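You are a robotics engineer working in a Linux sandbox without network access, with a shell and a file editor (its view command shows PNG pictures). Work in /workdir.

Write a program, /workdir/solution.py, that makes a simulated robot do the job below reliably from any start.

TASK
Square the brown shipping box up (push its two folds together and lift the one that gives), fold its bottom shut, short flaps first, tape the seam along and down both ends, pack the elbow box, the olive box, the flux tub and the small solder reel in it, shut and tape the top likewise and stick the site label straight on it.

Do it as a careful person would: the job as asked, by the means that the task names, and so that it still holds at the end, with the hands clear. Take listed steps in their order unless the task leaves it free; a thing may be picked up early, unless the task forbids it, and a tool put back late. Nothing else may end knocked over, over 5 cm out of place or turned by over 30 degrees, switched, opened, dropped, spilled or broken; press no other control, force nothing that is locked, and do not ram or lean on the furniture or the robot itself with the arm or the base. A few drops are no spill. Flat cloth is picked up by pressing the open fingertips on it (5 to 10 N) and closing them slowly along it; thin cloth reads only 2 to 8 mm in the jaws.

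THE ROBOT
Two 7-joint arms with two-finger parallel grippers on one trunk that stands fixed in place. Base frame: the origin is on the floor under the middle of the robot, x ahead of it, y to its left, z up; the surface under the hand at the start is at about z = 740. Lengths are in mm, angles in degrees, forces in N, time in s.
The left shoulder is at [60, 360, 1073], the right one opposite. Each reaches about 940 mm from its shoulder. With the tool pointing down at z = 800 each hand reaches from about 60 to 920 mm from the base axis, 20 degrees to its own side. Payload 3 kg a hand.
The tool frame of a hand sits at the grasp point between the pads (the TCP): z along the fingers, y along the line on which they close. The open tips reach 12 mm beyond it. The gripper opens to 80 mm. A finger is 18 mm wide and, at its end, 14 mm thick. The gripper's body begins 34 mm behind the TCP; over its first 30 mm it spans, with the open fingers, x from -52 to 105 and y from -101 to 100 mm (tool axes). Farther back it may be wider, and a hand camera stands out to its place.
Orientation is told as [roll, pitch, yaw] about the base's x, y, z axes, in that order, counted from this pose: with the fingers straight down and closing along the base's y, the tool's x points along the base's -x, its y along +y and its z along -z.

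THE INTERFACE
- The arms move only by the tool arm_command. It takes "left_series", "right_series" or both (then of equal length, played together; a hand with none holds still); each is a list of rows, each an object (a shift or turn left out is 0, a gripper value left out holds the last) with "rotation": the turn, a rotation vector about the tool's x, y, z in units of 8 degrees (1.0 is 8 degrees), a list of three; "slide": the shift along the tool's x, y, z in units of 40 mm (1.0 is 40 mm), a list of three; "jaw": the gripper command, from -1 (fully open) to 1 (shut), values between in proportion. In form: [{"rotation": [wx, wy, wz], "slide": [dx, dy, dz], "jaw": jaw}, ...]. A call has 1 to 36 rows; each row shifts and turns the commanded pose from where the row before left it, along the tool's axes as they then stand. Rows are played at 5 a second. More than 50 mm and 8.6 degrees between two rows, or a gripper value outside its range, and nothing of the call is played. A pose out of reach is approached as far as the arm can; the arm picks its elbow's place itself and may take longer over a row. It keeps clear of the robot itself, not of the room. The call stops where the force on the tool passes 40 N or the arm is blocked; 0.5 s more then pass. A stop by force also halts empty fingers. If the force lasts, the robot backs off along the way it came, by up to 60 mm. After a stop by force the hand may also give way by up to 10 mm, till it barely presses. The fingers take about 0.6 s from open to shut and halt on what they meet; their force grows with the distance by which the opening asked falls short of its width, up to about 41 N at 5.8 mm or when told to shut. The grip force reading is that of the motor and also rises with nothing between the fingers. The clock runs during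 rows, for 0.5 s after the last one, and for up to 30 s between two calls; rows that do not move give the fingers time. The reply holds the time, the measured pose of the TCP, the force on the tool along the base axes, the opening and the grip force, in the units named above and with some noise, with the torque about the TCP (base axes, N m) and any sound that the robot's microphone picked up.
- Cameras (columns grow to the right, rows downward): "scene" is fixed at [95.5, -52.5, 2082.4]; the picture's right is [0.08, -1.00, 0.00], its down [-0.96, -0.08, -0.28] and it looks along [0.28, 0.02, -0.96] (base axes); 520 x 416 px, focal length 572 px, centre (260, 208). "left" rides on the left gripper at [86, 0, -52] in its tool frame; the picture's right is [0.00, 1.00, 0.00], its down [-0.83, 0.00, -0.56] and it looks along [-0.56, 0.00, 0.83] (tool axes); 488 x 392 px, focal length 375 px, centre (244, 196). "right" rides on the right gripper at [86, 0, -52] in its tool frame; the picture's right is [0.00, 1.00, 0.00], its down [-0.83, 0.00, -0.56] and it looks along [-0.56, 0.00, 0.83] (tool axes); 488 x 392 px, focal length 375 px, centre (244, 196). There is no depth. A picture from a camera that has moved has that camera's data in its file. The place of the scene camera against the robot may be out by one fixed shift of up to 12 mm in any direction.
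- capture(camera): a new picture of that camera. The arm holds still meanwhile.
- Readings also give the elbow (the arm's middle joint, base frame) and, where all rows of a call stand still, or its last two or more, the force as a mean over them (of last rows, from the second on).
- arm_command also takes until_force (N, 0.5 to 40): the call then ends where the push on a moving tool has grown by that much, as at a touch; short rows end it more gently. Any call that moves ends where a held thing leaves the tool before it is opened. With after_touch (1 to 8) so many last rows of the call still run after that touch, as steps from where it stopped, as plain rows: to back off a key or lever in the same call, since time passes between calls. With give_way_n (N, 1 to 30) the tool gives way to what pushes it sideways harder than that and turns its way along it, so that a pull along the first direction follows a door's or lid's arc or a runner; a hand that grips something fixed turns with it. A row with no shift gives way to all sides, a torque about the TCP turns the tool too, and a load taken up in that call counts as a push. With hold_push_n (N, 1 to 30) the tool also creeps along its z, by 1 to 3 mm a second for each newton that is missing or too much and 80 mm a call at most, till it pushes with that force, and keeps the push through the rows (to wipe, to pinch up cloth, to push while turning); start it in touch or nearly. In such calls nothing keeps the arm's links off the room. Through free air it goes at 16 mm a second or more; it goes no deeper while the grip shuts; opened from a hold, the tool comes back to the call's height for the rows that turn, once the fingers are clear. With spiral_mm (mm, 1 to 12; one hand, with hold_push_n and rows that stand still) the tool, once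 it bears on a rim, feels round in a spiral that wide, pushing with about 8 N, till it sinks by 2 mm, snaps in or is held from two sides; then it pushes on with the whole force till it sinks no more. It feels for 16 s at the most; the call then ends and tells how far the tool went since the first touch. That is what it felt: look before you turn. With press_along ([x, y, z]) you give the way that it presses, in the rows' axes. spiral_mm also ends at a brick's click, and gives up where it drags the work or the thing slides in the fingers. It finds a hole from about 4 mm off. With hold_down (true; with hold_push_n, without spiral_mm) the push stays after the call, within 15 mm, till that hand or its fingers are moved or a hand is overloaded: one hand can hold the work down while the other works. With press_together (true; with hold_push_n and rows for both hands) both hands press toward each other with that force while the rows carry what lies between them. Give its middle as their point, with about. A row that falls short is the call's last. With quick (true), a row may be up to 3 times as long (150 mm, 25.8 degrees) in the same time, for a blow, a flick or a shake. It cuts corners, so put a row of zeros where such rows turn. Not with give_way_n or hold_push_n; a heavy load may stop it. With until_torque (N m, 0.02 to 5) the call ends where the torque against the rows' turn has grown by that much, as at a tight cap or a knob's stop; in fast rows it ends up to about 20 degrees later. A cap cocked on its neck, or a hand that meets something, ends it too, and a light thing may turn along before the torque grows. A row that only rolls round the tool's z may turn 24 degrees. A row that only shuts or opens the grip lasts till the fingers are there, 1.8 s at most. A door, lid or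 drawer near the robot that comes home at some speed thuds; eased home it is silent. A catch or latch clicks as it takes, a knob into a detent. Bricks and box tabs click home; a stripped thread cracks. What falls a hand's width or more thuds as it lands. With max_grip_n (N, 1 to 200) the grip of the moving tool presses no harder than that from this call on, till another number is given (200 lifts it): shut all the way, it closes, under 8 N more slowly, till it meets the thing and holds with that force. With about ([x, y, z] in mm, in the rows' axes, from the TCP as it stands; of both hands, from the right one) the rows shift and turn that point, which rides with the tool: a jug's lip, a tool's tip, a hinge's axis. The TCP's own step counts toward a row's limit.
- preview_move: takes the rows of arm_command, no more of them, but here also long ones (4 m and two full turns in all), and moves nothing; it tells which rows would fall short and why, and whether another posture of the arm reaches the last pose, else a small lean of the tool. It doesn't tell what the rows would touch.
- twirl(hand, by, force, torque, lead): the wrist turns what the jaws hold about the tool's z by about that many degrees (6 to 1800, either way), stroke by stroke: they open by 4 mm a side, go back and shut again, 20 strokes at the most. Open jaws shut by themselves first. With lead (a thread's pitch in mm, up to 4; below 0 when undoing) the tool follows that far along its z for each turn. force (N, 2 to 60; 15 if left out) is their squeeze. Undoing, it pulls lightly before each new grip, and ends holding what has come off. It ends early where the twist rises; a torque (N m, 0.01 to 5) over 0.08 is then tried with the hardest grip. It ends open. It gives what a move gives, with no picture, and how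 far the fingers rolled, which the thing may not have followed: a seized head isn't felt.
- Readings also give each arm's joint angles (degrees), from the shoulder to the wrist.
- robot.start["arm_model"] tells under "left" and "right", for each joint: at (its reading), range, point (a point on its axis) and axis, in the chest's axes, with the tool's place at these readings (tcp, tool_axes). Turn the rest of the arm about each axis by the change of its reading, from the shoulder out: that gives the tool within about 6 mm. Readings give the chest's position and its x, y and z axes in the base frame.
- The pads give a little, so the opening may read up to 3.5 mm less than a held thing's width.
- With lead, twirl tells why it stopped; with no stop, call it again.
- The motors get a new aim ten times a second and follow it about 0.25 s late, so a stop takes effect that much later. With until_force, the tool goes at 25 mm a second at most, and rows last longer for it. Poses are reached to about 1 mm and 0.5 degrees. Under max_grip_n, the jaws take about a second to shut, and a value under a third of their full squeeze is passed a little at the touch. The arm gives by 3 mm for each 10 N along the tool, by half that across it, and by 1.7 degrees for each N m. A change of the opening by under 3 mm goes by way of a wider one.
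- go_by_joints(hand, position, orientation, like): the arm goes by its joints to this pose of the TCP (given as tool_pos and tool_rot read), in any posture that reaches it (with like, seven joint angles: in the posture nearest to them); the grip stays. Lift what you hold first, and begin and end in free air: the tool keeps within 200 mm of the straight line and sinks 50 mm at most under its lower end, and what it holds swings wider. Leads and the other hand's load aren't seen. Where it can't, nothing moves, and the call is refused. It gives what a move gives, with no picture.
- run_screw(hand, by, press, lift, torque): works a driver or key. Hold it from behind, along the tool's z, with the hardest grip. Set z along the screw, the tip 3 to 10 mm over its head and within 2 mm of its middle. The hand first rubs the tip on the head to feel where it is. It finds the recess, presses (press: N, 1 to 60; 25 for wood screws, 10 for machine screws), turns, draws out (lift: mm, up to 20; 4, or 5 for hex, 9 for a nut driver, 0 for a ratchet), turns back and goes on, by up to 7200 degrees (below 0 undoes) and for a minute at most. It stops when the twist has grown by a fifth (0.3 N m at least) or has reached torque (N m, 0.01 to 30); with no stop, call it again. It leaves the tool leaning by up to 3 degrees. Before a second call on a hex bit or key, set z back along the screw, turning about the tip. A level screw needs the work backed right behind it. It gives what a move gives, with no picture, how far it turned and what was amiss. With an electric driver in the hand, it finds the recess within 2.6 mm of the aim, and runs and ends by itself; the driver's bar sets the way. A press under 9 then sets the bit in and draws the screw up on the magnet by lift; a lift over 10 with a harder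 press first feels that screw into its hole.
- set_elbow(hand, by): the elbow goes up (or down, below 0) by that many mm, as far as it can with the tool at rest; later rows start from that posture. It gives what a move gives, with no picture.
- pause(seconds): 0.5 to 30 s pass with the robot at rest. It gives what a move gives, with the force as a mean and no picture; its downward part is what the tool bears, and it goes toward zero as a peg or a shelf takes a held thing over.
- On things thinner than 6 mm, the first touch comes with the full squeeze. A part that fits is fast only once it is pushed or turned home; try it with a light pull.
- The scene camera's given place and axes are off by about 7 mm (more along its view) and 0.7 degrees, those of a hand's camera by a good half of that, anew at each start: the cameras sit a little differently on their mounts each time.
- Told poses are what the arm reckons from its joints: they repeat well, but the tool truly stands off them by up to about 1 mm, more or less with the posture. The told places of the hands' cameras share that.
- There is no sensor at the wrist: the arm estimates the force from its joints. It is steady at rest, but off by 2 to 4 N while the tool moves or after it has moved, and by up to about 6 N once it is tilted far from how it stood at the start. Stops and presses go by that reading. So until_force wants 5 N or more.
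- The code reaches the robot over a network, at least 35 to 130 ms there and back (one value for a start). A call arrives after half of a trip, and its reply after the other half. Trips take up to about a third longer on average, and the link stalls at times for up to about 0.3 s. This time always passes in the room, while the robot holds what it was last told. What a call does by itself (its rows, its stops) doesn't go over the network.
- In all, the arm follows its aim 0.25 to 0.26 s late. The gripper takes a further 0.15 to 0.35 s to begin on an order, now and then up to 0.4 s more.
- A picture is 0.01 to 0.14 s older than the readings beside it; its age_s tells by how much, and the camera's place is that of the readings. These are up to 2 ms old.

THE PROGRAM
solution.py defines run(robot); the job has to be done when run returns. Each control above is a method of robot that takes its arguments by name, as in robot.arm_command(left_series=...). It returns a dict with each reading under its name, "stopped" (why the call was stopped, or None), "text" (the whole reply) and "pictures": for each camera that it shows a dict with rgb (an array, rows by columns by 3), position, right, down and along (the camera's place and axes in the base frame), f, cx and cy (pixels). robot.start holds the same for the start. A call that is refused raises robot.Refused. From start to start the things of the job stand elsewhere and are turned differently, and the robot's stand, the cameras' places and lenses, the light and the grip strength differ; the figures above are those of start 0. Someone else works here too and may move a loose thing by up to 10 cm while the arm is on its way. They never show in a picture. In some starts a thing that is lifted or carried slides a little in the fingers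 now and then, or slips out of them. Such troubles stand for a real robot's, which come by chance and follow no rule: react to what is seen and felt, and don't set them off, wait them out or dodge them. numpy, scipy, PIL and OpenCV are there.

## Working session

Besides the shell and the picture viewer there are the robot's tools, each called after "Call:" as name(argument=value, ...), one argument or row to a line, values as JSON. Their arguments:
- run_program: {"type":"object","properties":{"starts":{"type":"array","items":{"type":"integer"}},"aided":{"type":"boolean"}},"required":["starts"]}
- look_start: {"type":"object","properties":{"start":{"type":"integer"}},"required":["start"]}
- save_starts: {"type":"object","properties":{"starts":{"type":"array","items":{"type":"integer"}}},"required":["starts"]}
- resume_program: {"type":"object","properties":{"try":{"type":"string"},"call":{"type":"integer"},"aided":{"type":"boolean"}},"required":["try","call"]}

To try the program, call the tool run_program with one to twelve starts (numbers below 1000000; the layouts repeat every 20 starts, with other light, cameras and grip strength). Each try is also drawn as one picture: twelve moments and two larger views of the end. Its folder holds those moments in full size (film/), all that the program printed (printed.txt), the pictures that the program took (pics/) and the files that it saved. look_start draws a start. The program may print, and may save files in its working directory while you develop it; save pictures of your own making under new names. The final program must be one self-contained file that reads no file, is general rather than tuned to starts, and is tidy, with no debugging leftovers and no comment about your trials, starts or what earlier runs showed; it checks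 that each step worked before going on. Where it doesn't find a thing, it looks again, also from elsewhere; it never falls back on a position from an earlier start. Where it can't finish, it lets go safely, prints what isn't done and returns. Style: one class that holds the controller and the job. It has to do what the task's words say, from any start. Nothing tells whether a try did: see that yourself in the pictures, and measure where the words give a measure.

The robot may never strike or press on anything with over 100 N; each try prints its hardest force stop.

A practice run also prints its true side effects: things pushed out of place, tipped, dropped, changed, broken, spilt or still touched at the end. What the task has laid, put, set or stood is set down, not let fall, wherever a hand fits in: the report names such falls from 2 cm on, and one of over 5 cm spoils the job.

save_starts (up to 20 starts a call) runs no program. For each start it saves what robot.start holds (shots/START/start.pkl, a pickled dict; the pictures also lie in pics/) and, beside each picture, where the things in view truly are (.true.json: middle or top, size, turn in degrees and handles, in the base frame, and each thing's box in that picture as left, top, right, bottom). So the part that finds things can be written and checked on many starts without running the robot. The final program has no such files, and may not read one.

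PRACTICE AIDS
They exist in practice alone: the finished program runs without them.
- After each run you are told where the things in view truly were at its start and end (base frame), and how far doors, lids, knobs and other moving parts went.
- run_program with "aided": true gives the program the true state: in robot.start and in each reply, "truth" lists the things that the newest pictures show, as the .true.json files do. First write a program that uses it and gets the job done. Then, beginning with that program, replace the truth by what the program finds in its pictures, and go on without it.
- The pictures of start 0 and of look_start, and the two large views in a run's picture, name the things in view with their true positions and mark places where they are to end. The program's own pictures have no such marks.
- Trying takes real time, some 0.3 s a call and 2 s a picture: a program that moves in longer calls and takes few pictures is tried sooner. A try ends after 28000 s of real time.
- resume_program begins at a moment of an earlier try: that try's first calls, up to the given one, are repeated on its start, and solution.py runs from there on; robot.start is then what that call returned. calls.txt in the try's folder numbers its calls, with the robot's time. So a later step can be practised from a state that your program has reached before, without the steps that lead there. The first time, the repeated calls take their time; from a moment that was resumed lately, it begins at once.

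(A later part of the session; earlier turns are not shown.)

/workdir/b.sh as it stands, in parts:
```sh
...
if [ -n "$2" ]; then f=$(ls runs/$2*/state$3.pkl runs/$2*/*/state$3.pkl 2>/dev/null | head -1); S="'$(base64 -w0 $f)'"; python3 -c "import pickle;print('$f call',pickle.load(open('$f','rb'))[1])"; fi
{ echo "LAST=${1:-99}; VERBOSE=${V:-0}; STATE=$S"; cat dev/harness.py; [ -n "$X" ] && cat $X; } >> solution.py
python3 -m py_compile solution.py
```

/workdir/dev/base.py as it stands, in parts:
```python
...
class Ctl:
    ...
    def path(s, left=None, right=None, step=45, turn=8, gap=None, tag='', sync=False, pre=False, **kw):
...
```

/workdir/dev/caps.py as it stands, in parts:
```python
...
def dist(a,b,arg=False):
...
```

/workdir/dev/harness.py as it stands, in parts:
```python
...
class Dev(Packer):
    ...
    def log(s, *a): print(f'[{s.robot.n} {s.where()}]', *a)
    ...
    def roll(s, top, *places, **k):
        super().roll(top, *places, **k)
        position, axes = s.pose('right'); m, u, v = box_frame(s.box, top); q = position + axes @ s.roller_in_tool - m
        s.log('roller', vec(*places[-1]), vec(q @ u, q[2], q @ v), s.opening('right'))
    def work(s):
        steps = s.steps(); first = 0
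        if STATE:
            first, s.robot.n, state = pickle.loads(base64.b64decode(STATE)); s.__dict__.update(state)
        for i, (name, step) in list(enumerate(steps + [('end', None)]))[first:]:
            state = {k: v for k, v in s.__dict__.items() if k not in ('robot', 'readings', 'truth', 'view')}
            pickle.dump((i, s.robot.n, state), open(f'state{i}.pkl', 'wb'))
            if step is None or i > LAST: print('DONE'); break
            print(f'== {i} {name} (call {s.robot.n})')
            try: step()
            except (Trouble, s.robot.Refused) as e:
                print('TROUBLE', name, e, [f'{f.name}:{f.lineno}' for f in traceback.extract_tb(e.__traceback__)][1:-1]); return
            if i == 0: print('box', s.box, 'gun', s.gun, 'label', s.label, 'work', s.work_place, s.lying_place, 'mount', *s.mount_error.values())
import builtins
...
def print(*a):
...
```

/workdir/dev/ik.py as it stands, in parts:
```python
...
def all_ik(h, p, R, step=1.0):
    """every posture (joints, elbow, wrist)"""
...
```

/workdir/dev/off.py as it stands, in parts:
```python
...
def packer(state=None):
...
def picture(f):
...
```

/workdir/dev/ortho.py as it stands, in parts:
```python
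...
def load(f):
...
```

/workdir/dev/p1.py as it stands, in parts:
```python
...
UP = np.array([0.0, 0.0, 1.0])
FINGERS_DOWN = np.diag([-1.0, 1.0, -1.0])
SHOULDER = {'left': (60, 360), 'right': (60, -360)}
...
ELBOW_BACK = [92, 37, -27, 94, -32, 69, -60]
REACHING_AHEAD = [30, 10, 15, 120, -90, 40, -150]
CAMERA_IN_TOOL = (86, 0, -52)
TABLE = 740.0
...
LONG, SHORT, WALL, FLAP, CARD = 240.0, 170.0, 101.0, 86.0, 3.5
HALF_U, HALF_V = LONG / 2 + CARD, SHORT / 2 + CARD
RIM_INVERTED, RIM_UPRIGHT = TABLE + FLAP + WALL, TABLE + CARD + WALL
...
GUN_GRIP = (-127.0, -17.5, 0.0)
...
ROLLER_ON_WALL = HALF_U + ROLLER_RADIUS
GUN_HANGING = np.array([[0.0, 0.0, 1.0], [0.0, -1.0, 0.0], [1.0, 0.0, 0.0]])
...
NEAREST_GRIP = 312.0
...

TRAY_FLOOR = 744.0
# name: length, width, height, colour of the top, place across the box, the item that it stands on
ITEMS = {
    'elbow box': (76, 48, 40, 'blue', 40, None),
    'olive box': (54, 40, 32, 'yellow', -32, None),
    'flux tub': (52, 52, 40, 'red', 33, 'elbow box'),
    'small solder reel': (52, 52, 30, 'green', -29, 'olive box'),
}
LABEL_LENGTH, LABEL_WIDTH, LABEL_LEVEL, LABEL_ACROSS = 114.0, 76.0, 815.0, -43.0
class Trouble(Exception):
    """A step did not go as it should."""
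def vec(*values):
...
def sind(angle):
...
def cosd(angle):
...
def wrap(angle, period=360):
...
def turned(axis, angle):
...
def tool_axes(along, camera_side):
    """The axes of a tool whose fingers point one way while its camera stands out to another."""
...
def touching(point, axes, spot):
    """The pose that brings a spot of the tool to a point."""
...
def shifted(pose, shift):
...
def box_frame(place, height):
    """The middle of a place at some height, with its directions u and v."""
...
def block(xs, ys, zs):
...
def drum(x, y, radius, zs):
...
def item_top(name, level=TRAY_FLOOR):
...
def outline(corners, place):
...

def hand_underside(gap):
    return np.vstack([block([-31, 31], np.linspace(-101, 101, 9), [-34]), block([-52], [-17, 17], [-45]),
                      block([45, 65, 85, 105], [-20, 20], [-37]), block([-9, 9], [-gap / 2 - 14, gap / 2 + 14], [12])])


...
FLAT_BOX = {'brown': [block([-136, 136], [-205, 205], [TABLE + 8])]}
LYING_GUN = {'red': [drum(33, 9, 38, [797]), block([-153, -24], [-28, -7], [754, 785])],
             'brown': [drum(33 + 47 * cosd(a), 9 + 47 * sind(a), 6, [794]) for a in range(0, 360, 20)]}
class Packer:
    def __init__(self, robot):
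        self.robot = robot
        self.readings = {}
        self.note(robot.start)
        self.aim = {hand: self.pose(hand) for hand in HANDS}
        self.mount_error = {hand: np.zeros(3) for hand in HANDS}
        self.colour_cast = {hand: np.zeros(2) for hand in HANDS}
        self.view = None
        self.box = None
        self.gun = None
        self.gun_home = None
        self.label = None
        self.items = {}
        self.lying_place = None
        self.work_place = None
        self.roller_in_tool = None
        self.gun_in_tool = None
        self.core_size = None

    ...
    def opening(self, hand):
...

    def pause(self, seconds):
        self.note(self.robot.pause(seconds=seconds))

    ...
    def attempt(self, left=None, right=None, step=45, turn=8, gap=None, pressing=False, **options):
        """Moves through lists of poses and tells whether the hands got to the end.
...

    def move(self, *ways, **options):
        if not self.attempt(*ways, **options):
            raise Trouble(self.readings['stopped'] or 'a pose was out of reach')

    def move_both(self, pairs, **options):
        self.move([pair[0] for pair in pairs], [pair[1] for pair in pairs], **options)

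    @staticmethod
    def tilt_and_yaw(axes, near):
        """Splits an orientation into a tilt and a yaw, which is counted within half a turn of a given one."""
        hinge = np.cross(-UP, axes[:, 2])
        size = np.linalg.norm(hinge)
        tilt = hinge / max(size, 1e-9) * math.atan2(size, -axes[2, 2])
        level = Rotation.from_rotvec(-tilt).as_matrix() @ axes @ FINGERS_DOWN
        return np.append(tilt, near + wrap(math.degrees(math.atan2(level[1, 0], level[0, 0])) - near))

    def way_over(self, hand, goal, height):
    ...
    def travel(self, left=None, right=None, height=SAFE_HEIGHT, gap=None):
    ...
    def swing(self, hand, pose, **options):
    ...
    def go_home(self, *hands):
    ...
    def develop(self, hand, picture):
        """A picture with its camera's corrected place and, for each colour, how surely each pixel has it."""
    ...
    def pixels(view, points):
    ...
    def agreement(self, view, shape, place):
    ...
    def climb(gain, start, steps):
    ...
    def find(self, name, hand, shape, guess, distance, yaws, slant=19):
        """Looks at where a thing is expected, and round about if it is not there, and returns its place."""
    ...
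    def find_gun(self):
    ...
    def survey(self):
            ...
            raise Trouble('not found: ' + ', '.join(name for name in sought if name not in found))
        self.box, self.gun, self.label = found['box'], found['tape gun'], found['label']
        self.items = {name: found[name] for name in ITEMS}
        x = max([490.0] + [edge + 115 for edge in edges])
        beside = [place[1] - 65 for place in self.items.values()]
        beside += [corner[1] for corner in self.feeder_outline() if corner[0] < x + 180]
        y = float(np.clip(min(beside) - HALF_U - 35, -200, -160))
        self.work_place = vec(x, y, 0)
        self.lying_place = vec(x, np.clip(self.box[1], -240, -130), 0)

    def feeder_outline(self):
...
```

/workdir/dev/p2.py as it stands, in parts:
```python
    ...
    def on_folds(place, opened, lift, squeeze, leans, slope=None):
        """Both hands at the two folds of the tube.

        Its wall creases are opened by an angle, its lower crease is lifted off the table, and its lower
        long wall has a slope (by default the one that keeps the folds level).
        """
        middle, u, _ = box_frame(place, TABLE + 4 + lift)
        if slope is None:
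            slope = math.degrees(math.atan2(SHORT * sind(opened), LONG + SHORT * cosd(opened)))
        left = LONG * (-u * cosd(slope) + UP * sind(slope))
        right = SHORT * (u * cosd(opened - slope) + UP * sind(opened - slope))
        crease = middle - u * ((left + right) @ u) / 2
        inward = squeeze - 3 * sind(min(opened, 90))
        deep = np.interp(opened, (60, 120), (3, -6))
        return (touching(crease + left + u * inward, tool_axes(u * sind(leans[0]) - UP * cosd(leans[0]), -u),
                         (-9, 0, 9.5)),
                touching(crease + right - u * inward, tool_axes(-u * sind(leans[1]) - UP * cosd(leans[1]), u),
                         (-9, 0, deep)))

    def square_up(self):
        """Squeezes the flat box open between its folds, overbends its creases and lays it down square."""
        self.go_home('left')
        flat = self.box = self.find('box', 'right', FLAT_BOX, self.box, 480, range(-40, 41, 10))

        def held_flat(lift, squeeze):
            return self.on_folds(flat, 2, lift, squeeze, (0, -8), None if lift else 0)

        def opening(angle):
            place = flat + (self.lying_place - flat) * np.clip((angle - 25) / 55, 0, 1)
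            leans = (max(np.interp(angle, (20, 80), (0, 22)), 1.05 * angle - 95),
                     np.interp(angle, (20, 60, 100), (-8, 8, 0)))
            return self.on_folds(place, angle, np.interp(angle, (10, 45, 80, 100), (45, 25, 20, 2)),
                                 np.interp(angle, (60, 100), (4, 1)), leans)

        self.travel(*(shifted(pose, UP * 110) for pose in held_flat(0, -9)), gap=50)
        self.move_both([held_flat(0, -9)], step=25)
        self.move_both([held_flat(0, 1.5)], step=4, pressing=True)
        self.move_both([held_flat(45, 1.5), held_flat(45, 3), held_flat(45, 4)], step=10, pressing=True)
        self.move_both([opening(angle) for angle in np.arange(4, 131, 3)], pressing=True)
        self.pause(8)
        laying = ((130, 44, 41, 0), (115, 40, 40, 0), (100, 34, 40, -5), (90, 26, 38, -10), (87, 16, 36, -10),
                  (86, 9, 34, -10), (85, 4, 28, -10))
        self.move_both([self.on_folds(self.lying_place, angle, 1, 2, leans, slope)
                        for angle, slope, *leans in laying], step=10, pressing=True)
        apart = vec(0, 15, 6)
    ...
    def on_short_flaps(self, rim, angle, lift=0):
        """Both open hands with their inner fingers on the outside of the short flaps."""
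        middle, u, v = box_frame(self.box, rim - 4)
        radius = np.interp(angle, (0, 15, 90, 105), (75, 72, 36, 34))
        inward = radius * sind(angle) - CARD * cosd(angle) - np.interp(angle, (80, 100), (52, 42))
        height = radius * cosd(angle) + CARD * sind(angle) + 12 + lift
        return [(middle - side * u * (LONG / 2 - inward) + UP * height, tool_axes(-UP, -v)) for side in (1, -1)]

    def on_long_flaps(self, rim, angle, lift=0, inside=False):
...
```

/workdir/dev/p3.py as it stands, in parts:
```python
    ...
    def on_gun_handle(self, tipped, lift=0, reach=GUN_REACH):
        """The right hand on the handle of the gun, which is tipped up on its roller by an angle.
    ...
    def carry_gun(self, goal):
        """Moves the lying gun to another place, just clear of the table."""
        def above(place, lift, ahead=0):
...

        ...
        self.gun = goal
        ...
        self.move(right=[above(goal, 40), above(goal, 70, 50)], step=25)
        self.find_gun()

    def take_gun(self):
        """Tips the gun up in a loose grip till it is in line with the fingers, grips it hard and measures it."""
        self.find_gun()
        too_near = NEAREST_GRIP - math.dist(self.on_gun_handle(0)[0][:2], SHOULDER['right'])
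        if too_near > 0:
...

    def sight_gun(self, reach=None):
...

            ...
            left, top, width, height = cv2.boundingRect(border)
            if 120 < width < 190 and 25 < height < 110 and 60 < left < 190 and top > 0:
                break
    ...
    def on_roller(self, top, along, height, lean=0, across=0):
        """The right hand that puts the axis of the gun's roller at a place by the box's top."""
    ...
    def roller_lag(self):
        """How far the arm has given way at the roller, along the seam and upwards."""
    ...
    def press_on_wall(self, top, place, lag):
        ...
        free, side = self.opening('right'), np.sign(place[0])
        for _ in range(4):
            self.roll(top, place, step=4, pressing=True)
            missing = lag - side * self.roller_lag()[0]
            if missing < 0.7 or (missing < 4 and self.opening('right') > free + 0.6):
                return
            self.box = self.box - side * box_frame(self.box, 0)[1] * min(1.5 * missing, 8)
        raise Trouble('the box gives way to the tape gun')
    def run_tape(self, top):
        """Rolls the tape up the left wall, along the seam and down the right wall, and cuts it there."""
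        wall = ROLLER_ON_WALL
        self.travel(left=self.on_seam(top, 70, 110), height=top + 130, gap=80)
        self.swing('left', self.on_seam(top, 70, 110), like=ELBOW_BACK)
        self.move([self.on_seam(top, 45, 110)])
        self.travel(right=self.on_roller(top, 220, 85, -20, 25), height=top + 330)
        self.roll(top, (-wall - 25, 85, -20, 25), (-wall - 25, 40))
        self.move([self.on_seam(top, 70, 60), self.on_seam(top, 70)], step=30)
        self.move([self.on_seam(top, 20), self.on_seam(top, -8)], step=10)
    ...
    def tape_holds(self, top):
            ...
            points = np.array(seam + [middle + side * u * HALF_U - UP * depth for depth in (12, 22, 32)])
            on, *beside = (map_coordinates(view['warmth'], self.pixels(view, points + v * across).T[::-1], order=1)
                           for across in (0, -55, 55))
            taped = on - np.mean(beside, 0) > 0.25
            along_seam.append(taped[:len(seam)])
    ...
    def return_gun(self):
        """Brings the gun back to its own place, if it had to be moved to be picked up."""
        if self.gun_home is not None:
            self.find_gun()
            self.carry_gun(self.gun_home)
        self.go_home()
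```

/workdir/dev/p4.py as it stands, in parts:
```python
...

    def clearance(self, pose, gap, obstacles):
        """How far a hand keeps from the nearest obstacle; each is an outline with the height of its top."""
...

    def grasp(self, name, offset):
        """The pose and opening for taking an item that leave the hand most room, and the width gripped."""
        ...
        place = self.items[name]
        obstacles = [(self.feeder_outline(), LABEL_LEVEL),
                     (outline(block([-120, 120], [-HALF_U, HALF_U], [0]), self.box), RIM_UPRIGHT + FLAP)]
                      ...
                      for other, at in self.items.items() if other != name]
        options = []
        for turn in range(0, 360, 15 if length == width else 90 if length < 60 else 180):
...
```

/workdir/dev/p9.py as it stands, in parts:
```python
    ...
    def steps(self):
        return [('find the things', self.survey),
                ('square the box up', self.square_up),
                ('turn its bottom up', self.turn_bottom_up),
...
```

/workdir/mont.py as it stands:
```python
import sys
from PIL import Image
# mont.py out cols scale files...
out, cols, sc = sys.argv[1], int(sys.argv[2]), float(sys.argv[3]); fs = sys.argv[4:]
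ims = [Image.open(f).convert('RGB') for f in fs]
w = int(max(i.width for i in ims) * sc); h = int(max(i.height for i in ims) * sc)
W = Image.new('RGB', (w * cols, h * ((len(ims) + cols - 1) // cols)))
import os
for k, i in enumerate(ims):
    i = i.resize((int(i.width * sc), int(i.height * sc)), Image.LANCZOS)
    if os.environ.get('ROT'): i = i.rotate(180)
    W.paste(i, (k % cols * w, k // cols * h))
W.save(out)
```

```bash
cd /workdir && cat > dev/k14.py <<'E'
exec(open('/workdir/dev/off.py').read())
A=vec; Rot=Rotation
exec(open('/workdir/dev/ik.py').read())
s=packer('runs/069_start0/state4.pkl')
s.gun_in_tool=turned((0,1,0),-5)@GUN_HANGING; s.roller_in_tool=vec(-23,32.5,265)
w=ROLLER_ON_WALL
P=[(220,85,-20,25),(-w-25,85,-20,25),(-w-25,40),(-w+10,-48),(-w+38,5,-3),(0,5,-10),(60,4,-25),(105,0,-52),(w+3,0,-52),(w-10,-43,-52),(w+65,-48,-37),(w+120,20,-20)]
for box in ((490,-160,0),(490,-180,-4),(520,-200,-4)):
  for top in (929,846):
    s.box=vec(*box); print(box,top)
    for p in P[:4]+P[6:10]:
        pose=s.on_roller(top,*p)
        o=all_ik('right',*pose,step=2); o=o[(o[:,9]>1050)]
        out=[]
        for sel in (o[:,0]<-20,abs(o[:,0])<=60,o[:,0]>60):
            c=o[sel&(o[:,6]<0)]
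            if len(c): c=c[c[:,13].argmax()]; out.append('%s E%s m%d'%(c[:7].round().astype(int).tolist(),c[7:10].round().astype(int).tolist(),c[13]))
        if box[1]==-180: print(' ',vec(*p[:3]),pose[0].round(),out[1] if len(out)>1 else out)
        else: print(' ',[x.split('m')[-1] for x in out],end='')
    print()
E
python3 dev/k14.py; grep -h "travel:26\|run_tape" runs/059*/printed.txt | cut -c1-220 | head -30
```

```text
(490, -160, 0) 929
  ['40', '38', '48']  ['46', '60', '67']  ['80', '80', '72']  ['63', '63', '62']  ['38', '41', '42']  ['33', '32', '33']  ['32', '30', '32']  ['31', '28', '31']
(490, -160, 0) 846
  ['44', '40', '46']  ['50', '55', '55']  ['70', '70', '64']  ['57', '57', '48']  ['33', '31', '33']  ['30', '20', '30']  ['29', '18', '29']  ['28', '28']
(490, -180, -4) 929
  [220.  85. -20.] [ 495. -461. 1275.] [60, -47, -53, 111, -19, 89, -163] E[17, -566, 1323] m46
  [-161.1   85.   -20. ] [ 522.  -81. 1275.] [54, -14, -24, 108, 8, 70, -147] E[85, -383, 1398] m62
  [-161.1   40. ] [ 503.   13. 1235.] [-37, 8, 83, 94, -11, 82, -129] E[150, -325, 1385] m80
  [-126.1  -48. ] [ 501.  -22. 1147.] [-38, -12, 71, 112, 8, 68, -145] E[78, -275, 1388] m62
  [ 60.   4. -25.] [ 480. -323. 1188.] [59, -50, -48, 134, -15, 68, -153] E[7, -568, 1319] m39
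  [105.   0. -52.] [ 469. -474. 1118.] [54, -65, -72, 134, -8, 70, -175] E[-40, -629, 1229] m33
  [139.1   0.  -52. ] [ 467. -508. 1118.] [54, -65, -74, 130, -9, 74, -177] E[-41, -630, 1226] m32
  [126.1 -43.  -52. ] [ 468. -495. 1075.] [54, -68, -78, 135, -14, 70, -177] E[-41, -639, 1209] m31

(490, -180, -4) 846
  [220.  85. -20.] [ 495. -461. 1192.] [58, -52, -57, 124, -24, 80, -163] E[2, -584, 1304] m46
  [-161.1   85.   -20. ] [ 522.  -81. 1192.] [37, -13, -9, 120, 14, 59, -153] E[74, -366, 1399] m54
  [-161.1   40. ] [ 503.   13. 1152.] [-40, 26, 94, 105, -31, 76, -115] E[215, -383, 1359] m69
  [-126.1  -48. ] [ 501.  -22. 1064.] [-45, 39, 96, 118, -46, 71, -107] E[254, -437, 1324] m56
  [ 60.   4. -25.] [ 480. -323. 1105.] [59, -49, -55, 144, -19, 57, -155] E[10, -573, 1315] m29
  [105.   0. -52.] [ 469. -474. 1035.] [55, -67, -82, 139, -15, 63, -179] E[-36, -641, 1209] m30
  [139.1   0.  -52. ] [ 467. -508. 1035.] [55, -70, -83, 135, -18, 68, -179] E[-40, -647, 1193] m29
  [126.1 -43.  -52. ] [ 468. -495.  992.] [56, -69, -88, 138, -20, 63, -181] E[-35, -651, 1188] m28

(520, -200, -4) 929
  ['43', '38', '48']  ['48', '58', '68']  ['80', '80', '70']  ['65', '65', '64']  ['41', '44', '45']  ['34', '34', '31']  ['32', '32', '31']  ['31', '28', '31']
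(520, -200, -4) 846
  ['46', '40', '46']  ['52', '56', '58']  ['71', '71', '69']  ['58', '58', '55']  ['36', '34', '36']  ['30', '20', '30']  ['28', '20', '28']  ['28', '28']
[220 run_tape:768] heard: snap, rip, rip
[220 run_tape:768] F [0.5 0.7 7.8] [ 1.6  3.9 -4. ] 79.5 22.2
[221 run_tape:769] heard: rip, rip
[221 run_tape:769] F [0.1 0.6 7.7] [1.2 1.6 8. ] 79.5 21.8
[223 run_tape:771] heard: rip, rip, rip, rip
[223 run_tape:771] F [-0.2  0.  -1.7] [1.2 1.4 3.3] 79.5 21.8
[226 run_tape:775] heard: rip, rip
[226 run_tape:775] F [-3.6  0.8  4.9] [2.  0.4 0.9] 79.5 22.2
[227 run_tape:777] heard: rip
[227 run_tape:777] F [-3.6  0.9  6.8] [ 1.3 -1.1 -3.1] 79.5 22.2
[229 run_tape:781] heard: rip, snap, rip
[229 run_tape:781] F [-3.4  1.4  7.2] [ 1.3 -5.  -4. ] 79.5 22.6
[230 run_tape:782] heard: snap
[230 run_tape:782] F [-3.2  0.1  6.3] [ 1.3 -5.2 -5.2] 79.5 22.6
[231 run_tape:783] F [-3.3  0.3  8.2] [ 0.7 -0.5 -4.1] 79.5 22.6
```

```bash
cd /workdir && python3 mont.py v/a.png 4 0.8 $(for i in 0 1 3 4 6 14 17 18; do ls runs/069_start$i/pics/*right.png | sed -n 2p; done); ls runs/069_start0/pics/*.png | head -4
```

```text
runs/069_start0/pics/000_left.png
runs/069_start0/pics/000_right.png
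runs/069_start0/pics/000_scene.png
runs/069_start0/pics/002_left.png
```

View /workdir/v/a.png

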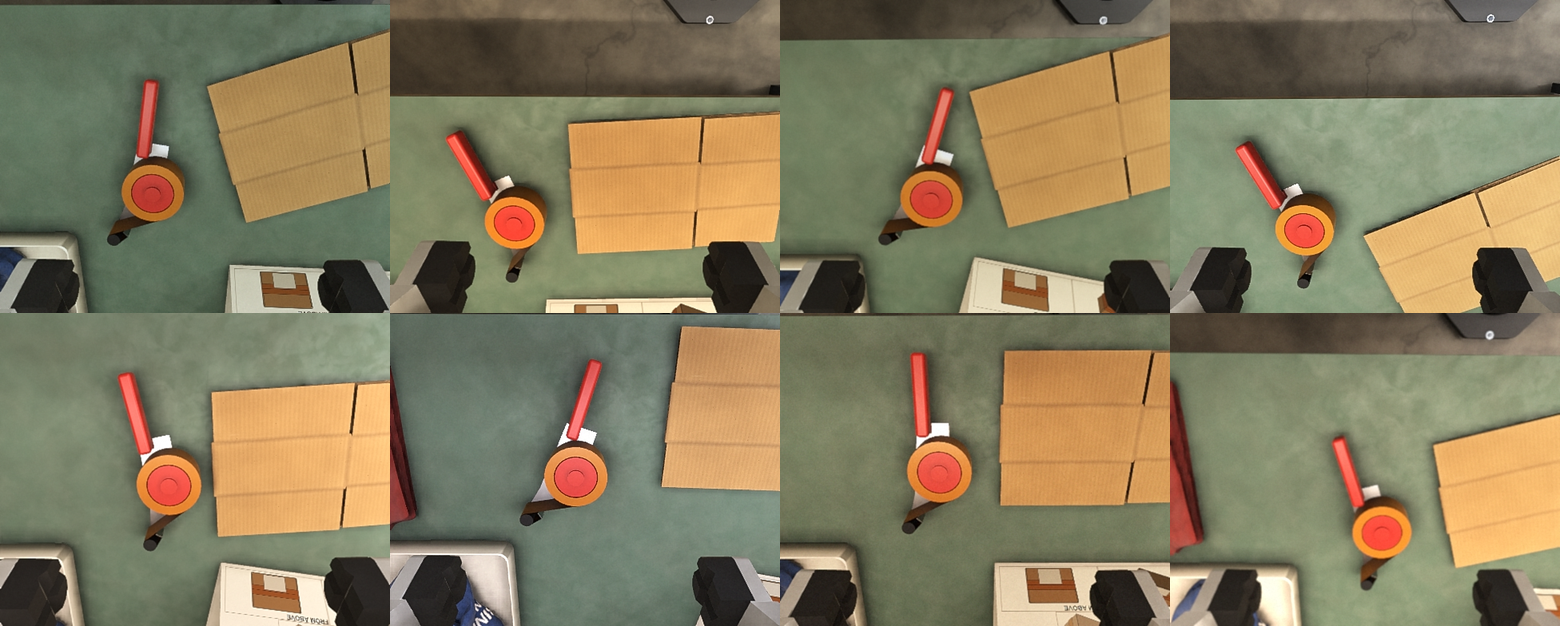

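```bash
cd /workdir && ls runs/069_start3/film | tail -4; grep -A4 "== 3" runs/069_start{0,1,14,18}/log.txt | grep "F \[" | cut -c1-150 | head -8; python3 mont.py v/a.png 2 1.3 $(ls runs/069_start3/film/*.png | tail -2)
```

```text
08_79s.png
09_86s.png
10_93s.png
11_97s.png
runs/069_start0/log.txt-[36 fold_flaps:632] F [-0.3 -2.7  3.6] [0.1 4.1 4.2] 79.9 79.9
runs/069_start0/log.txt-[38 fold_flaps:635] F [-0.4  0.3 -0.7] [ 0.9 -1.5 -1.4] 79.9 79.9
runs/069_start0/log.txt-[41 fold_flaps:640] F [-1.5 -2.2  7. ] [2.4 0.6 6.4] 0.0 0.0
runs/069_start0/log.txt-[42 fold_flaps:646] F [3.7 1.1 4.5] [-2.9  1.5  5.4] 0.0 0.0
runs/069_start1/log.txt-[39 fold_flaps:632] F [-0.4 -4.3  3.5] [-1.2  4.3  5.7] 80.1 80.1
runs/069_start1/log.txt-[41 fold_flaps:635] F [ 1.6 -0.2  0.2] [-0.3 -0.9  0.7] 80.1 80.1
runs/069_start1/log.txt-[44 fold_flaps:640] F [-2.4 -1.   8.1] [3.3 0.9 9.7] 0.0 0.0
runs/069_start1/log.txt-[45 fold_flaps:646] F [5.7 2.7 7.1] [-3.9 -1.7  9.1] 0.0 0.0
```

View /workdir/runs/069_start3/film.png

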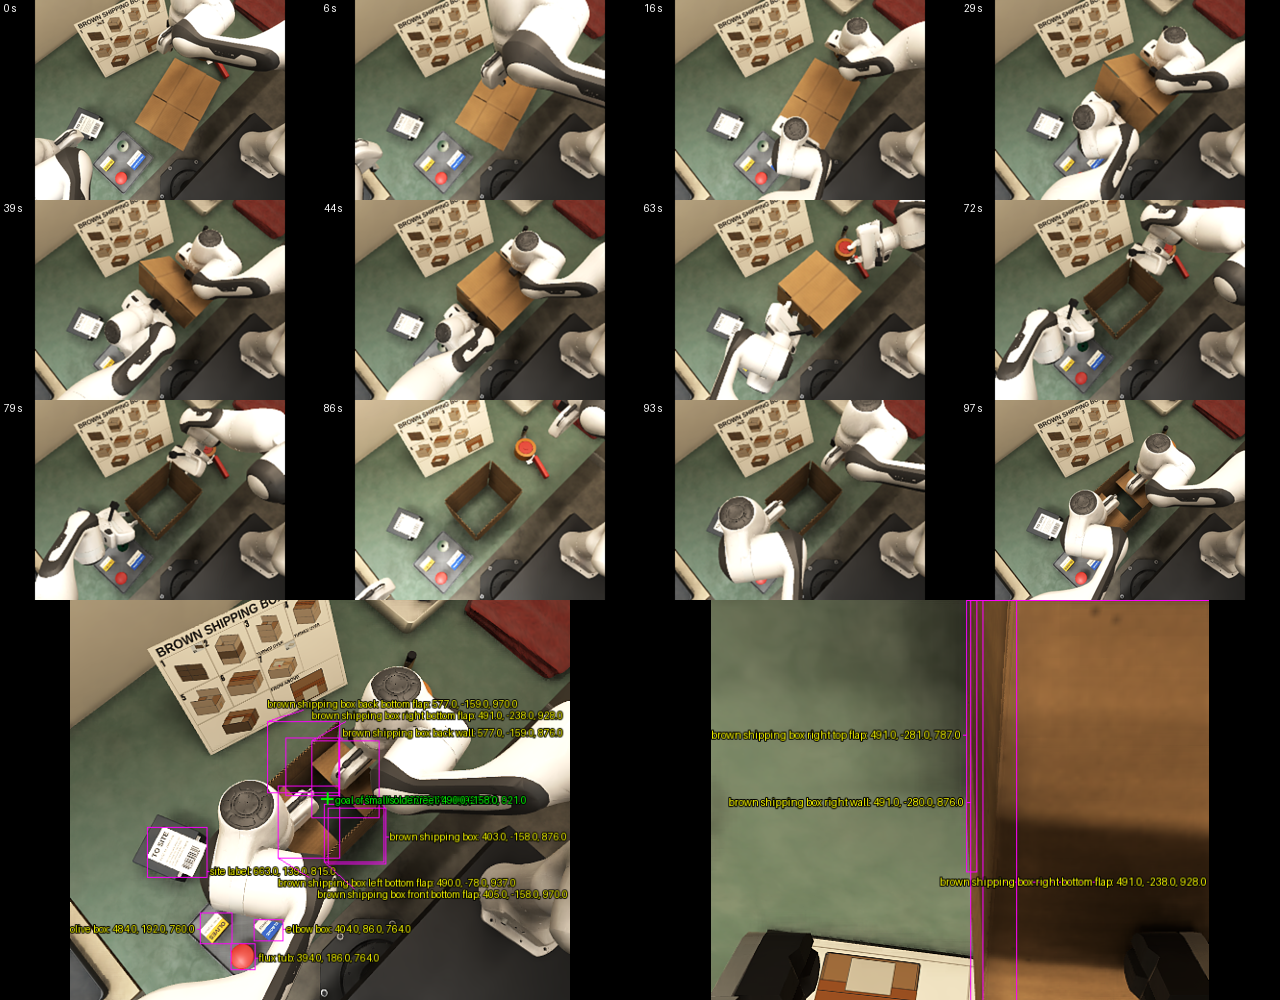

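```bash
cd /workdir && python3 mont.py v/a.png 4 0.8 $(for i in 0 1 14 18; do ls runs/069_start$i/pics/*right.png | tail -1; done)
```

```text
(no output)
```

View /workdir/v/a.png

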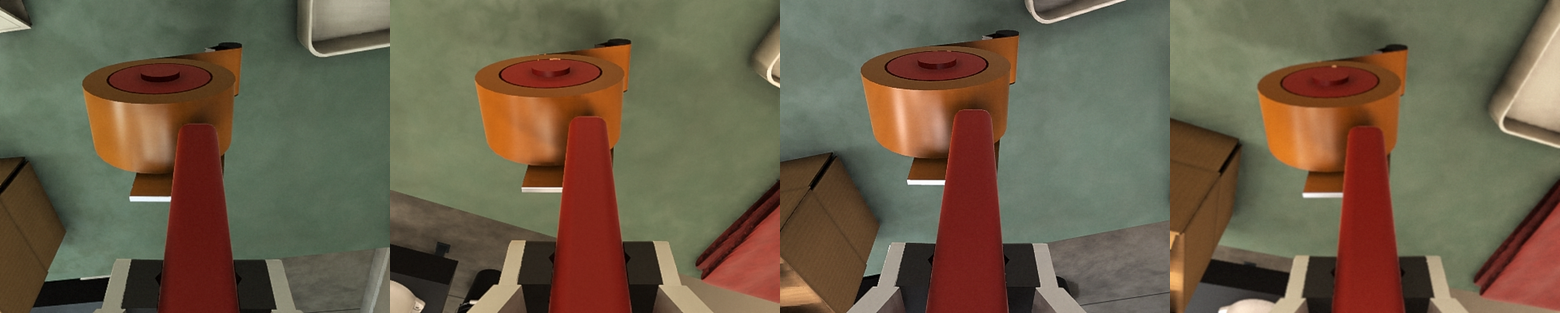

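```bash
cd /workdir && cat > dev/c6.py <<'E'
exec(open('/workdir/dev/off.py').read())
ims=[]
for i in (0,1,14,18):
    s=packer(f'runs/069_start{i}/state4.pkl'); f=sorted(glob.glob(f'runs/069_start{i}/pics/*right.png'))[-1]
    p=picture(f); view=s.develop('right',p)
    mask = cv2.morphologyEx((view['colours']['red'] > 0).astype(np.uint8), cv2.MORPH_CLOSE, np.ones((3, 3)))
    print(i,p['f'],s.colour_cast['right'].round(2).tolist(),[cv2.boundingRect(b) for b in cv2.findContours(mask, cv2.RETR_EXTERNAL, cv2.CHAIN_APPROX_NONE)[0] if len(b)>60])
    im=cv2.imread(f); im[mask>0]=im[mask>0]//2+np.uint8([0,127,127]); ims.append(cv2.resize(im[30:190,80:330],None,fx=2,fy=2))
cv2.imwrite('v/a.png',np.hstack(ims))
E
python3 dev/c6.py
```

```text
0 375.2 [-0.04, -0.01] [(195, 154, 107, 238), (136, 80, 128, 37)]
1 375.2 [0.08, -0.11] [(383, 226, 105, 154), (196, 146, 108, 246), (138, 74, 126, 36)]
14 375.2 [0.0, 0.06] [(181, 137, 107, 255), (133, 64, 126, 37)]
18 375.2 [0.08, -0.06] [(381, 226, 107, 164), (200, 158, 97, 234), (141, 84, 118, 37)]
```

View /workdir/v/a.png

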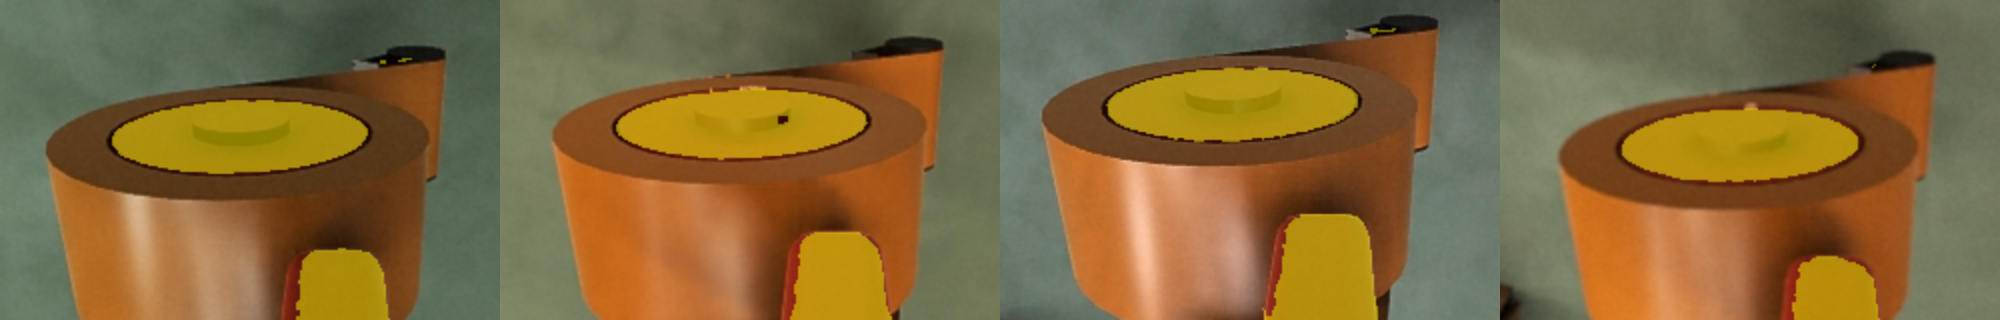

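```bash
cd /workdir && python3 - <<'E'
import json
print([ [json.load(open(f'shots/{i}/pics/000_{c}.json')).get('f') for c in ('left','right')] for i in range(0,20,3)])
print(json.load(open('shots/18/pics/000_right.json')))
E
cat > dev/c7.py <<'E'
exec(open('/workdir/dev/off.py').read())
for i in (0,1,3,4,6,14,17,18):
    s=packer(f'runs/069_start{i}/state1.pkl'); fs=sorted(glob.glob(f'runs/069_start{i}/pics/*right.png'))
    f=[x for x in fs if int(os.path.basename(x)[:3])>6][0]
    p=picture(f); me=s.mount_error['right'].copy(); s.mount_error['right']=np.zeros(3); view=s.develop('right',p)
    def g(x):
        v=dict(view,focal=view['focal']*(1+x[3]/100)); return s.agreement(v,FLAT_BOX,x[:3])[0]
    x=s.climb(g,np.append(s.box,0),(5,5,3,3)); x=s.climb(g,x,(2,2,1,1))
    print(i,os.path.basename(f),x,me,'scale from z shift %.1f'%(100*me[2]/480))
E
python3 dev/c7.py
```

```text
[[375.2, 375.2], [375.2, 375.2], [375.2, 375.2], [375.2, 375.2], [375.2, 375.2], [375.2, 375.2], [375.2, 375.2]]
{'position': [501.7, -161.5, 1069.3], 'right': [-0.0003, 1.0, -0.0008], 'down': [0.8265, 0.0007, 0.5631], 'along': [0.5631, -0.0005, -0.8265], 'f': 375.2, 'cx': 244.0, 'cy': 196.0, 'age_s': 0.048}
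0 007_right.png [ 456.4 -217.4   17.3    1. ] [-1.2 -2.1  2.3] scale from z shift 0.5
1 007_right.png [ 572.  -289.6    3.2   -0.3] [-1.2  2.5 -2.5] scale from z shift -0.5
3 007_right.png [ 472.7 -252.4   15.6    0.9] [-3.2 -2.4  2.6] scale from z shift 0.5
4 007_right.png [ 720.8 -235.2   25.    -0.6] [ 1.  -0.7 -5.5] scale from z shift -1.1
6 007_right.png [ 497.2 -233.3    3.5    1.4] [-0.2  4.8  9.3] scale from z shift 1.9
14 007_right.png [ 415.2 -119.9   -1.2   -1. ] [ 1.8  1.5 -4. ] scale from z shift -0.8
17 007_right.png [ 447.3 -219.9    0.     0.6] [ 0.5 -2.1 -0. ] scale from z shift -0.0
18 007_right.png [ 546.  -121.6   14.4   -2.1] [-0.6 -5.3 -9.9] scale from z shift -2.1
```

```bash
cd /workdir && cat > dev/k15.py <<'E'
exec(open('/workdir/dev/off.py').read())
s=packer()
for i in range(20):
    th={}
    for c in ['scene','left','right']:
        for t in json.load(open(f'shots/{i}/pics/000_{c}.true.json'))['things']: th[t['name']]=t
    t=th['brown shipping box inside'];a=np.radians(t['yaw']);e=np.array([np.cos(a),np.sin(a)]);f=np.array([-e[1],e[0]])
    c=np.array(t['top'][:2])+f*45+e*85; flat=vec(*c,t['yaw']+90)
    L=s.on_folds(flat,2,0,-5,(0,-8),0)[0]
    pts=np.vstack([hand_underside(50),block([-9,9],[-25,25],[12])])@L[1].T+L[0]
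    out=[]
    lab=vec(*th['site label']['centre'][:2],th['site label']['yaw']+90); s.label=lab
    def rect(t): return outline(block([-t['size'][0]/2,t['size'][0]/2],[-t['size'][1]/2,t['size'][1]/2],[0]),vec(*t['centre'][:2],t['yaw']))
    obs={'feeder':(s.feeder_outline(),815)}
    if 'order tray' in th: obs['tray']=(rect(th['order tray']),752)
    for n in ITEMS:
        if n in th: obs[n[:5]]=(rect(th[n]),744+ITEMS[n][2])
    print(i,flat.round(),{k:round(min(max(z-top,-cv2.pointPolygonTest(cv2.convexHull(cn),(x,y),True)) for x,y,z in pts)) for k,(cn,top) in obs.items() if k in('feeder','tray') or 1},th.get('order tray',{}).get('size'))
E
python3 dev/k15.py | cut -c1-150
```

```text
0 [ 452. -221.   17.] {'feeder': 41, 'tray': 61, 'elbow': 182, 'olive': 119, 'flux ': 195, 'small': 91} [210.0, 200.0, 12.0]
1 [ 576. -292.    3.] {'feeder': 47, 'tray': 60, 'elbow': 181, 'olive': 86, 'flux ': 98, 'small': 190} [210.0, 200.0, 12.0]
2 [ 491. -126.   -8.] {'feeder': -2, 'tray': 8, 'elbow': 16, 'olive': 43, 'flux ': 86, 'small': 15} [210.0, 200.0, 12.0]
3 [ 468. -254.   16.] {'feeder': 147, 'tray': 36, 'elbow': 6, 'olive': 122, 'flux ': 97, 'small': 51} [210.0, 200.0, 12.0]
4 [ 723. -236.   24.] {'feeder': 20, 'tray': 38, 'elbow': 112, 'olive': 58, 'flux ': 24, 'small': 147} [210.0, 200.0, 12.0]
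5 [ 444. -298.    7.] {'feeder': 44, 'tray': 38, 'elbow': 69, 'olive': 125, 'flux ': 157, 'small': 23} [210.0, 200.0, 12.0]
6 [ 503. -232.    3.] {'feeder': -2, 'tray': 29, 'elbow': 46, 'olive': 28, 'flux ': 6} [210.0, 200.0, 12.0]
7 [ 497. -235.   26.] {'feeder': 110, 'tray': 50, 'elbow': 182, 'olive': 92, 'flux ': 171, 'small': 96} [210.0, 200.0, 12.0]
8 [ 492. -200.   10.] {'feeder': 53, 'tray': 36, 'elbow': 69, 'olive': 14, 'flux ': 18, 'small': 85} [210.0, 200.0, 12.0]
9 [ 445. -170.    0.] {'feeder': 0, 'elbow': 33, 'olive': 21, 'flux ': 6, 'small': 64} None
10 [ 483. -163.   18.] {'feeder': 136, 'tray': 36, 'elbow': 29, 'olive': 161, 'flux ': 141, 'small': 60} [210.0, 200.0, 12.0]
11 [ 476. -172.    4.] {'feeder': 43, 'tray': 56, 'elbow': 88, 'flux ': 94, 'small': 178} [210.0, 200.0, 12.0]
12 [ 449. -181.  -12.] {'feeder': 58, 'tray': 47, 'elbow': 159, 'olive': 117, 'flux ': 71, 'small': 196} [210.0, 200.0, 12.0]
13 [ 476. -173.  -24.] {'feeder': -2, 'tray': 40, 'elbow': 193, 'olive': 78, 'flux ': 131, 'small': 141} [210.0, 200.0, 12.0]
14 [ 417. -120.   -2.] {'feeder': 28, 'tray': 38, 'elbow': 123, 'olive': 25, 'flux ': 39, 'small': 127} [210.0, 200.0, 12.0]
15 [ 441. -286.  -14.] {'feeder': 35, 'tray': 36, 'elbow': 105, 'olive': 59, 'flux ': 36, 'small': 156} [210.0, 200.0, 12.0]
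16 [ 547. -259.   27.] {'feeder': 87, 'tray': 52, 'elbow': 164, 'olive': 85, 'flux ': 76, 'small': 183} [210.0, 200.0, 12.0]
17 [ 445. -220.    0.] {'feeder': 0, 'tray': 4, 'elbow': 4, 'olive': 39, 'flux ': 59, 'small': 14} [210.0, 200.0, 12.0]
18 [ 540. -117.   15.] {'feeder': 45, 'tray': 38, 'elbow': 25, 'olive': 113, 'flux ': 17, 'small': 116} [210.0, 200.0, 12.0]
19 [ 488. -277.  -24.] {'feeder': -17, 'tray': 52, 'elbow': 84, 'olive': 195, 'flux ': 117, 'small': 163} [210.0, 200.0, 12.0]
```

```bash
cd /workdir && python3 - <<'E'
s=open('dev/p1.py').read()
s=s.replace("REACHING_AHEAD =","ELBOW_OUT = [60, -45, -55, 110, -20, 85, -160]\nREACHING_AHEAD =")
s=s.replace("""        self.gun_home = None\n""","""        self.gun_home = None\n        self.elbow_room = None\n""")
s=s.replace("""LYING_GUN =""","""GUN_OUTLINE = np.vstack([drum(33, 9, 55, [0]), block([-153, -90], [-28, -7], [0]), drum(141, -50, 13, [0])[::3]])
LYING_GUN =""")
s=s.replace("""def hand_underside(gap):""","""def depth_in(corners, point):
    \"\"\"How deep a point lies within an outline; below 0 outside.\"\"\"
    return cv2.pointPolygonTest(cv2.convexHull(corners), (float(point[0]), float(point[1])), True)


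def hand_underside(gap):""")
s=s.replace("""        self.lying_place = vec(x, np.clip(self.box[1], -240, -130), 0)\n""","")
s+='''
    def obstacles(self, but=None):
        """The things to the left of the box, each as an outline with the height of its top."""
        things = [(outline(np.vstack(sum(item_top(name).values(), [])), place), TRAY_FLOOR + ITEMS[name][2])
                  for name, place in self.items.items() if name != but]
        return things + [(self.feeder_outline(), LABEL_LEVEL)]

    @staticmethod
    def clearance(pose, gap, obstacles):
        points = hand_underside(gap) @ pose[1].T + pose[0]
        return min(max(point[2] - top, -depth_in(corners, point)) for corners, top in obstacles for point in points)
'''
s=s.replace("""block([45, 65, 85, 105], [-20, 20], [-37]), block([-9, 9], [-gap / 2 - 14, gap / 2 + 14], [12])])""","""block([45, 65, 85, 105], [-20, 20], [-37]), block([-9, 9], [-gap / 2 - 14, gap / 2 + 14], [12])])""")
open('dev/p1.py','w').write(s)

s=open('dev/p4.py').read()
a=s.index("    def clearance("); b=s.index("    def grasp(")
s=s[:a]+s[b:]
a=s.index("        obstacles = [(self.feeder"); b=s.index("        options = []")
s=s[:a]+"""        obstacles = self.obstacles(but=name)
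        obstacles.append((outline(block([-120, 120], [-HALF_U, HALF_U], [0]), self.box), RIM_UPRIGHT + FLAP))
"""+s[b:]
open('dev/p4.py','w').write(s)

s=open('dev/p2.py').read()
s=s.replace("deep = np.interp(opened, (60, 120), (3, -6))","deep = np.interp(opened, (10, 30, 60, 120), (4, 3, 3, -6))").replace("(-9, 0, 9.5)),","(-9, 0, 10)),")
s=s.replace('''    def square_up(self):
        """Squeezes the flat box open between its folds, overbends its creases and lays it down square."""
        self.go_home('left')
        flat = self.box = self.find('box', 'right', FLAT_BOX, self.box, 480, range(-40, 41, 10))
''','''    def find_flat_box(self):
        self.box = self.find('box', 'right', FLAT_BOX, self.box, 480, range(-40, 41, 10))
        return self.box

    def make_room(self):
        """Moves the gun and slides the flat box aside, as far as that is needed for the hands to fit beside it."""
        self.go_home('left')
        self.find_flat_box()
        tray = np.append(np.mean(list(self.items.values()), 0)[:2], self.items['olive box'][2])
        obstacles = self.obstacles() + [(outline(block([-108, 108], [-108, 108], [0]), tray), TRAY_RIM)]
        way = box_frame((0, 0, min(self.box[2], 0)), 0)[1]
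        for shift in range(0, 61, 10):
            goal = self.box + way * shift
            if self.clearance(self.on_folds(goal, 2, 0, -5, (0, -8), 0)[0], 50, obstacles) > 3:
                break
        self.lying_place = vec(self.work_place[0], np.clip(goal[1], -240, -130), 0)
        self.elbow_room = np.vstack([outline(block([-136, 136], [-212, 0], [0]), goal),
                                     outline(block([-105, 105], [-255], [0]), goal),
                                     outline(block([-110, 110], [-260], [0]), self.lying_place)])
        self.ready_gun()
        if shift:
            above = vec(self.box[0], self.box[1], TABLE + 40), turned(UP, self.box[2] + 90) @ FINGERS_DOWN
            self.travel(right=above, gap=50)
            self.attempt(right=[shifted(above, -UP * 30)], step=3, until_force=6)
            pressed = shifted(self.pose('right'), -UP * 2)
            self.move(right=[pressed, shifted(pressed, way * (shift + 3))], step=4)
            self.move(right=[shifted(self.aim['right'], UP * 40)], step=10, pressing=True)

    def square_up(self):
        """Squeezes the flat box open between its folds, overbends its creases and lays it down square."""
        flat = self.find_flat_box()
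''')
s=s.replace("""        self.travel(*(shifted(pose, UP * 110) for pose in held_flat(0, -9)), gap=50)
        self.move_both([held_flat(0, -9)], step=25)
""","""        beside = held_flat(0, -6)
        self.travel(*(shifted(pose, UP * 110) for pose in beside), gap=50)
        self.move_both([[shifted(pose, UP * 50) for pose in beside]], step=25)
        if not self.attempt(*([pose] for pose in beside), step=4, until_force=10):
            if self.pose('left')[0][2] > beside[0][0][2] + 2.5:
                raise Trouble('the fingers did not get down beside the box')
""")
s=s.replace('''        """Both open hands with their inner fingers on the outside of the short flaps."""''','''        """Both open hands with their inner fingers on the short flaps, their cameras clear of the long ones."""''')
s=s.replace("""np.interp(angle, (80, 100), (52, 42))
        height = radius * cosd(angle) + CARD * sind(angle) + 12 + lift
        return [(middle - side * u * (LONG / 2 - inward) + UP * height, tool_axes(-UP, -v)) for side in (1, -1)]
""","""np.interp(angle, (80, 100), (7, -7))
        height = radius * cosd(angle) + CARD * sind(angle) + lift
        return [touching(middle - side * u * (LONG / 2 - inward) + UP * height,
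                         tool_axes(-UP, -v * cosd(12) - side * u * sind(12)), (0, -side * 47, 12)) for side in (1, -1)]
""")
open('dev/p2.py','w').write(s)

s=open('dev/p1.py').read()
s=s.replace("TRAY_FLOOR = 744.0","TRAY_FLOOR, TRAY_RIM = 744.0, 752.0")
open('dev/p1.py','w').write(s)

s=open('dev/p3.py').read()
s=s.replace('''    def take_gun(self):''','''    def gun_lies_well(self, place, margin=0):
        """Whether a place for the gun suits the arm that picks it up and leaves room for the work on the box."""
        grip = outline(np.array([GUN_GRIP]), place)[0]
        return (math.dist(grip, SHOULDER['right']) > NEAREST_GRIP + margin and -35 < place[2] < 12
                and all(depth_in(self.elbow_room, point) < -margin for point in outline(GUN_OUTLINE, place)))

    def ready_gun(self):
        """Finds the gun and, unless it lies well, carries it to the nearest free place that does."""
        self.find_gun()
        if self.gun_home is None:
            self.gun_home = self.gun
        if self.gun_lies_well(self.gun):
            return
        covered = outline(GUN_OUTLINE, self.gun)

        def cost(place):
            points = [(x, y, TABLE) for x, y in outline(GUN_OUTLINE, place) if depth_in(covered, (x, y)) < -30]
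            table = self.sample(self.view['colours']['table'], np.reshape(points, (-1, 3)))
            return math.hypot(*(place - self.gun_home)[:2] * (2, 1)) + 40 * np.sum(table < 0)

        places = [vec(self.gun_home[0] + dx, self.gun_home[1] + dy, np.clip(self.gun_home[2], -25, 5))
                  for dx in (-20, 0, 20, 40) for dy in range(0, -200, -10)]
        places = [place for place in places if self.gun_lies_well(place, 10)]
        if not places:
            raise Trouble('there is no room for the tape gun')
        self.carry_gun(min(places, key=cost))

    def take_gun(self):''')
s=s.replace("""        self.find_gun()
        too_near = NEAREST_GRIP - math.dist(self.on_gun_handle(0)[0][:2], SHOULDER['right'])
        if too_near > 0:
            self.gun_home = self.gun
            self.carry_gun(self.gun + (too_near + 20, 0, 0))
""","""        self.ready_gun()
""")
s=s.replace("if 120 < width < 190 and 25 < height < 110 and 60 < left < 190 and top > 0:","if 95 < width < 190 and 20 < height < 110 and 60 < left < 190 and top > 0:")
s=s.replace("""            on, *beside = (map_coordinates(view['warmth'], self.pixels(view, points + v * across).T[::-1], order=1)
                           for across in (0, -55, 55))
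""","""            on, *beside = (self.sample(view['warmth'], points + v * across) for across in (0, -55, 55))
""")
s=s.replace("""        if self.gun_home is not None:
            self.find_gun()
            self.carry_gun(self.gun_home)
""","""        self.find_gun()
        if math.dist(self.gun[:2], self.gun_home[:2]) > 15 or abs(wrap(self.gun[2] - self.gun_home[2])) > 8:
            self.carry_gun(self.gun_home)
""")
s=s.replace("""        self.travel(right=self.on_roller(top, 220, 85, -20, 25), height=top + 330)
        self.roll(top, (-wall - 25, 85, -20, 25), (-wall - 25, 40))
""","""        self.roll(top, (220, 85, -20, 25), (-wall - 25, 85, -20, 25), (-wall - 25, 40))
""")
s=s.replace("""        wall = ROLLER_ON_WALL
        self.travel(left""","""        wall = ROLLER_ON_WALL
        ready = self.on_roller(top, 350, 110, 0, 25)
        self.move(right=[(np.append((self.pose('right')[0][:2] + ready[0][:2]) / 2, 1230), self.aim['right'][1]), ready])
        self.swing('right', ready, like=ELBOW_OUT)
        self.travel(left""")
s=s.replace("""        for _ in range(4):
            self.roll(top, place, step=4, pressing=True)
            missing = lag - side * self.roller_lag()[0]
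            if missing < 0.7 or (missing < 4 and self.opening('right') > free + 0.6):
                return
""","""        sticks = False
        for _ in range(4):
            self.roll(top, place, step=4, pressing=True)
            missing = lag - side * self.roller_lag()[0]
            sticks = sticks or 'rip' in self.heard()
            if missing < (2 if sticks else 0.7) or (missing < 4 and self.opening('right') > free + 0.6):
                return
""")
open('dev/p3.py','w').write(s)
s=open('dev/p1.py').read()
s=s.replace("""    def pause(self, seconds):""","""    def heard(self):
        return ' '.join(line for line in self.readings['text'].splitlines() if line.startswith('heard'))

    def pause(self, seconds):""")
s=s.replace("""    @staticmethod
    def on_level(""","""    def sample(self, layer, points):
        \"\"\"The values of a layer of the last picture at some points in space; 0 outside of the picture.\"\"\"
        return map_coordinates(layer, self.pixels(self.view, points).T[::-1], order=1)

    @staticmethod
    def on_level(""")
open('dev/p1.py','w').write(s)
s=open('dev/p9.py').read()
s=s.replace("""                ('square the box up'""","""                ('make room', self.make_room),
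                ('square the box up'""")
open('dev/p9.py','w').write(s)
s=open('dev/harness.py').read()
s=s.replace("'work', s.work_place, s.lying_place,","'work', s.work_place,")
s=s.replace("s.log('roller', vec(*places[-1]), vec(q @ u, q[2], q @ v), s.opening('right'))","s.log('roller', vec(*places[-1]), vec(q @ u, q[2], q @ v), s.opening('right'), vec(*s.readings['right_joint angles']).round().astype(int), vec(*s.readings['right_elbow']).round().astype(int))")
open('dev/harness.py','w').write(s)
E
V=1 ./b.sh 99
```

```text
(no output)
```

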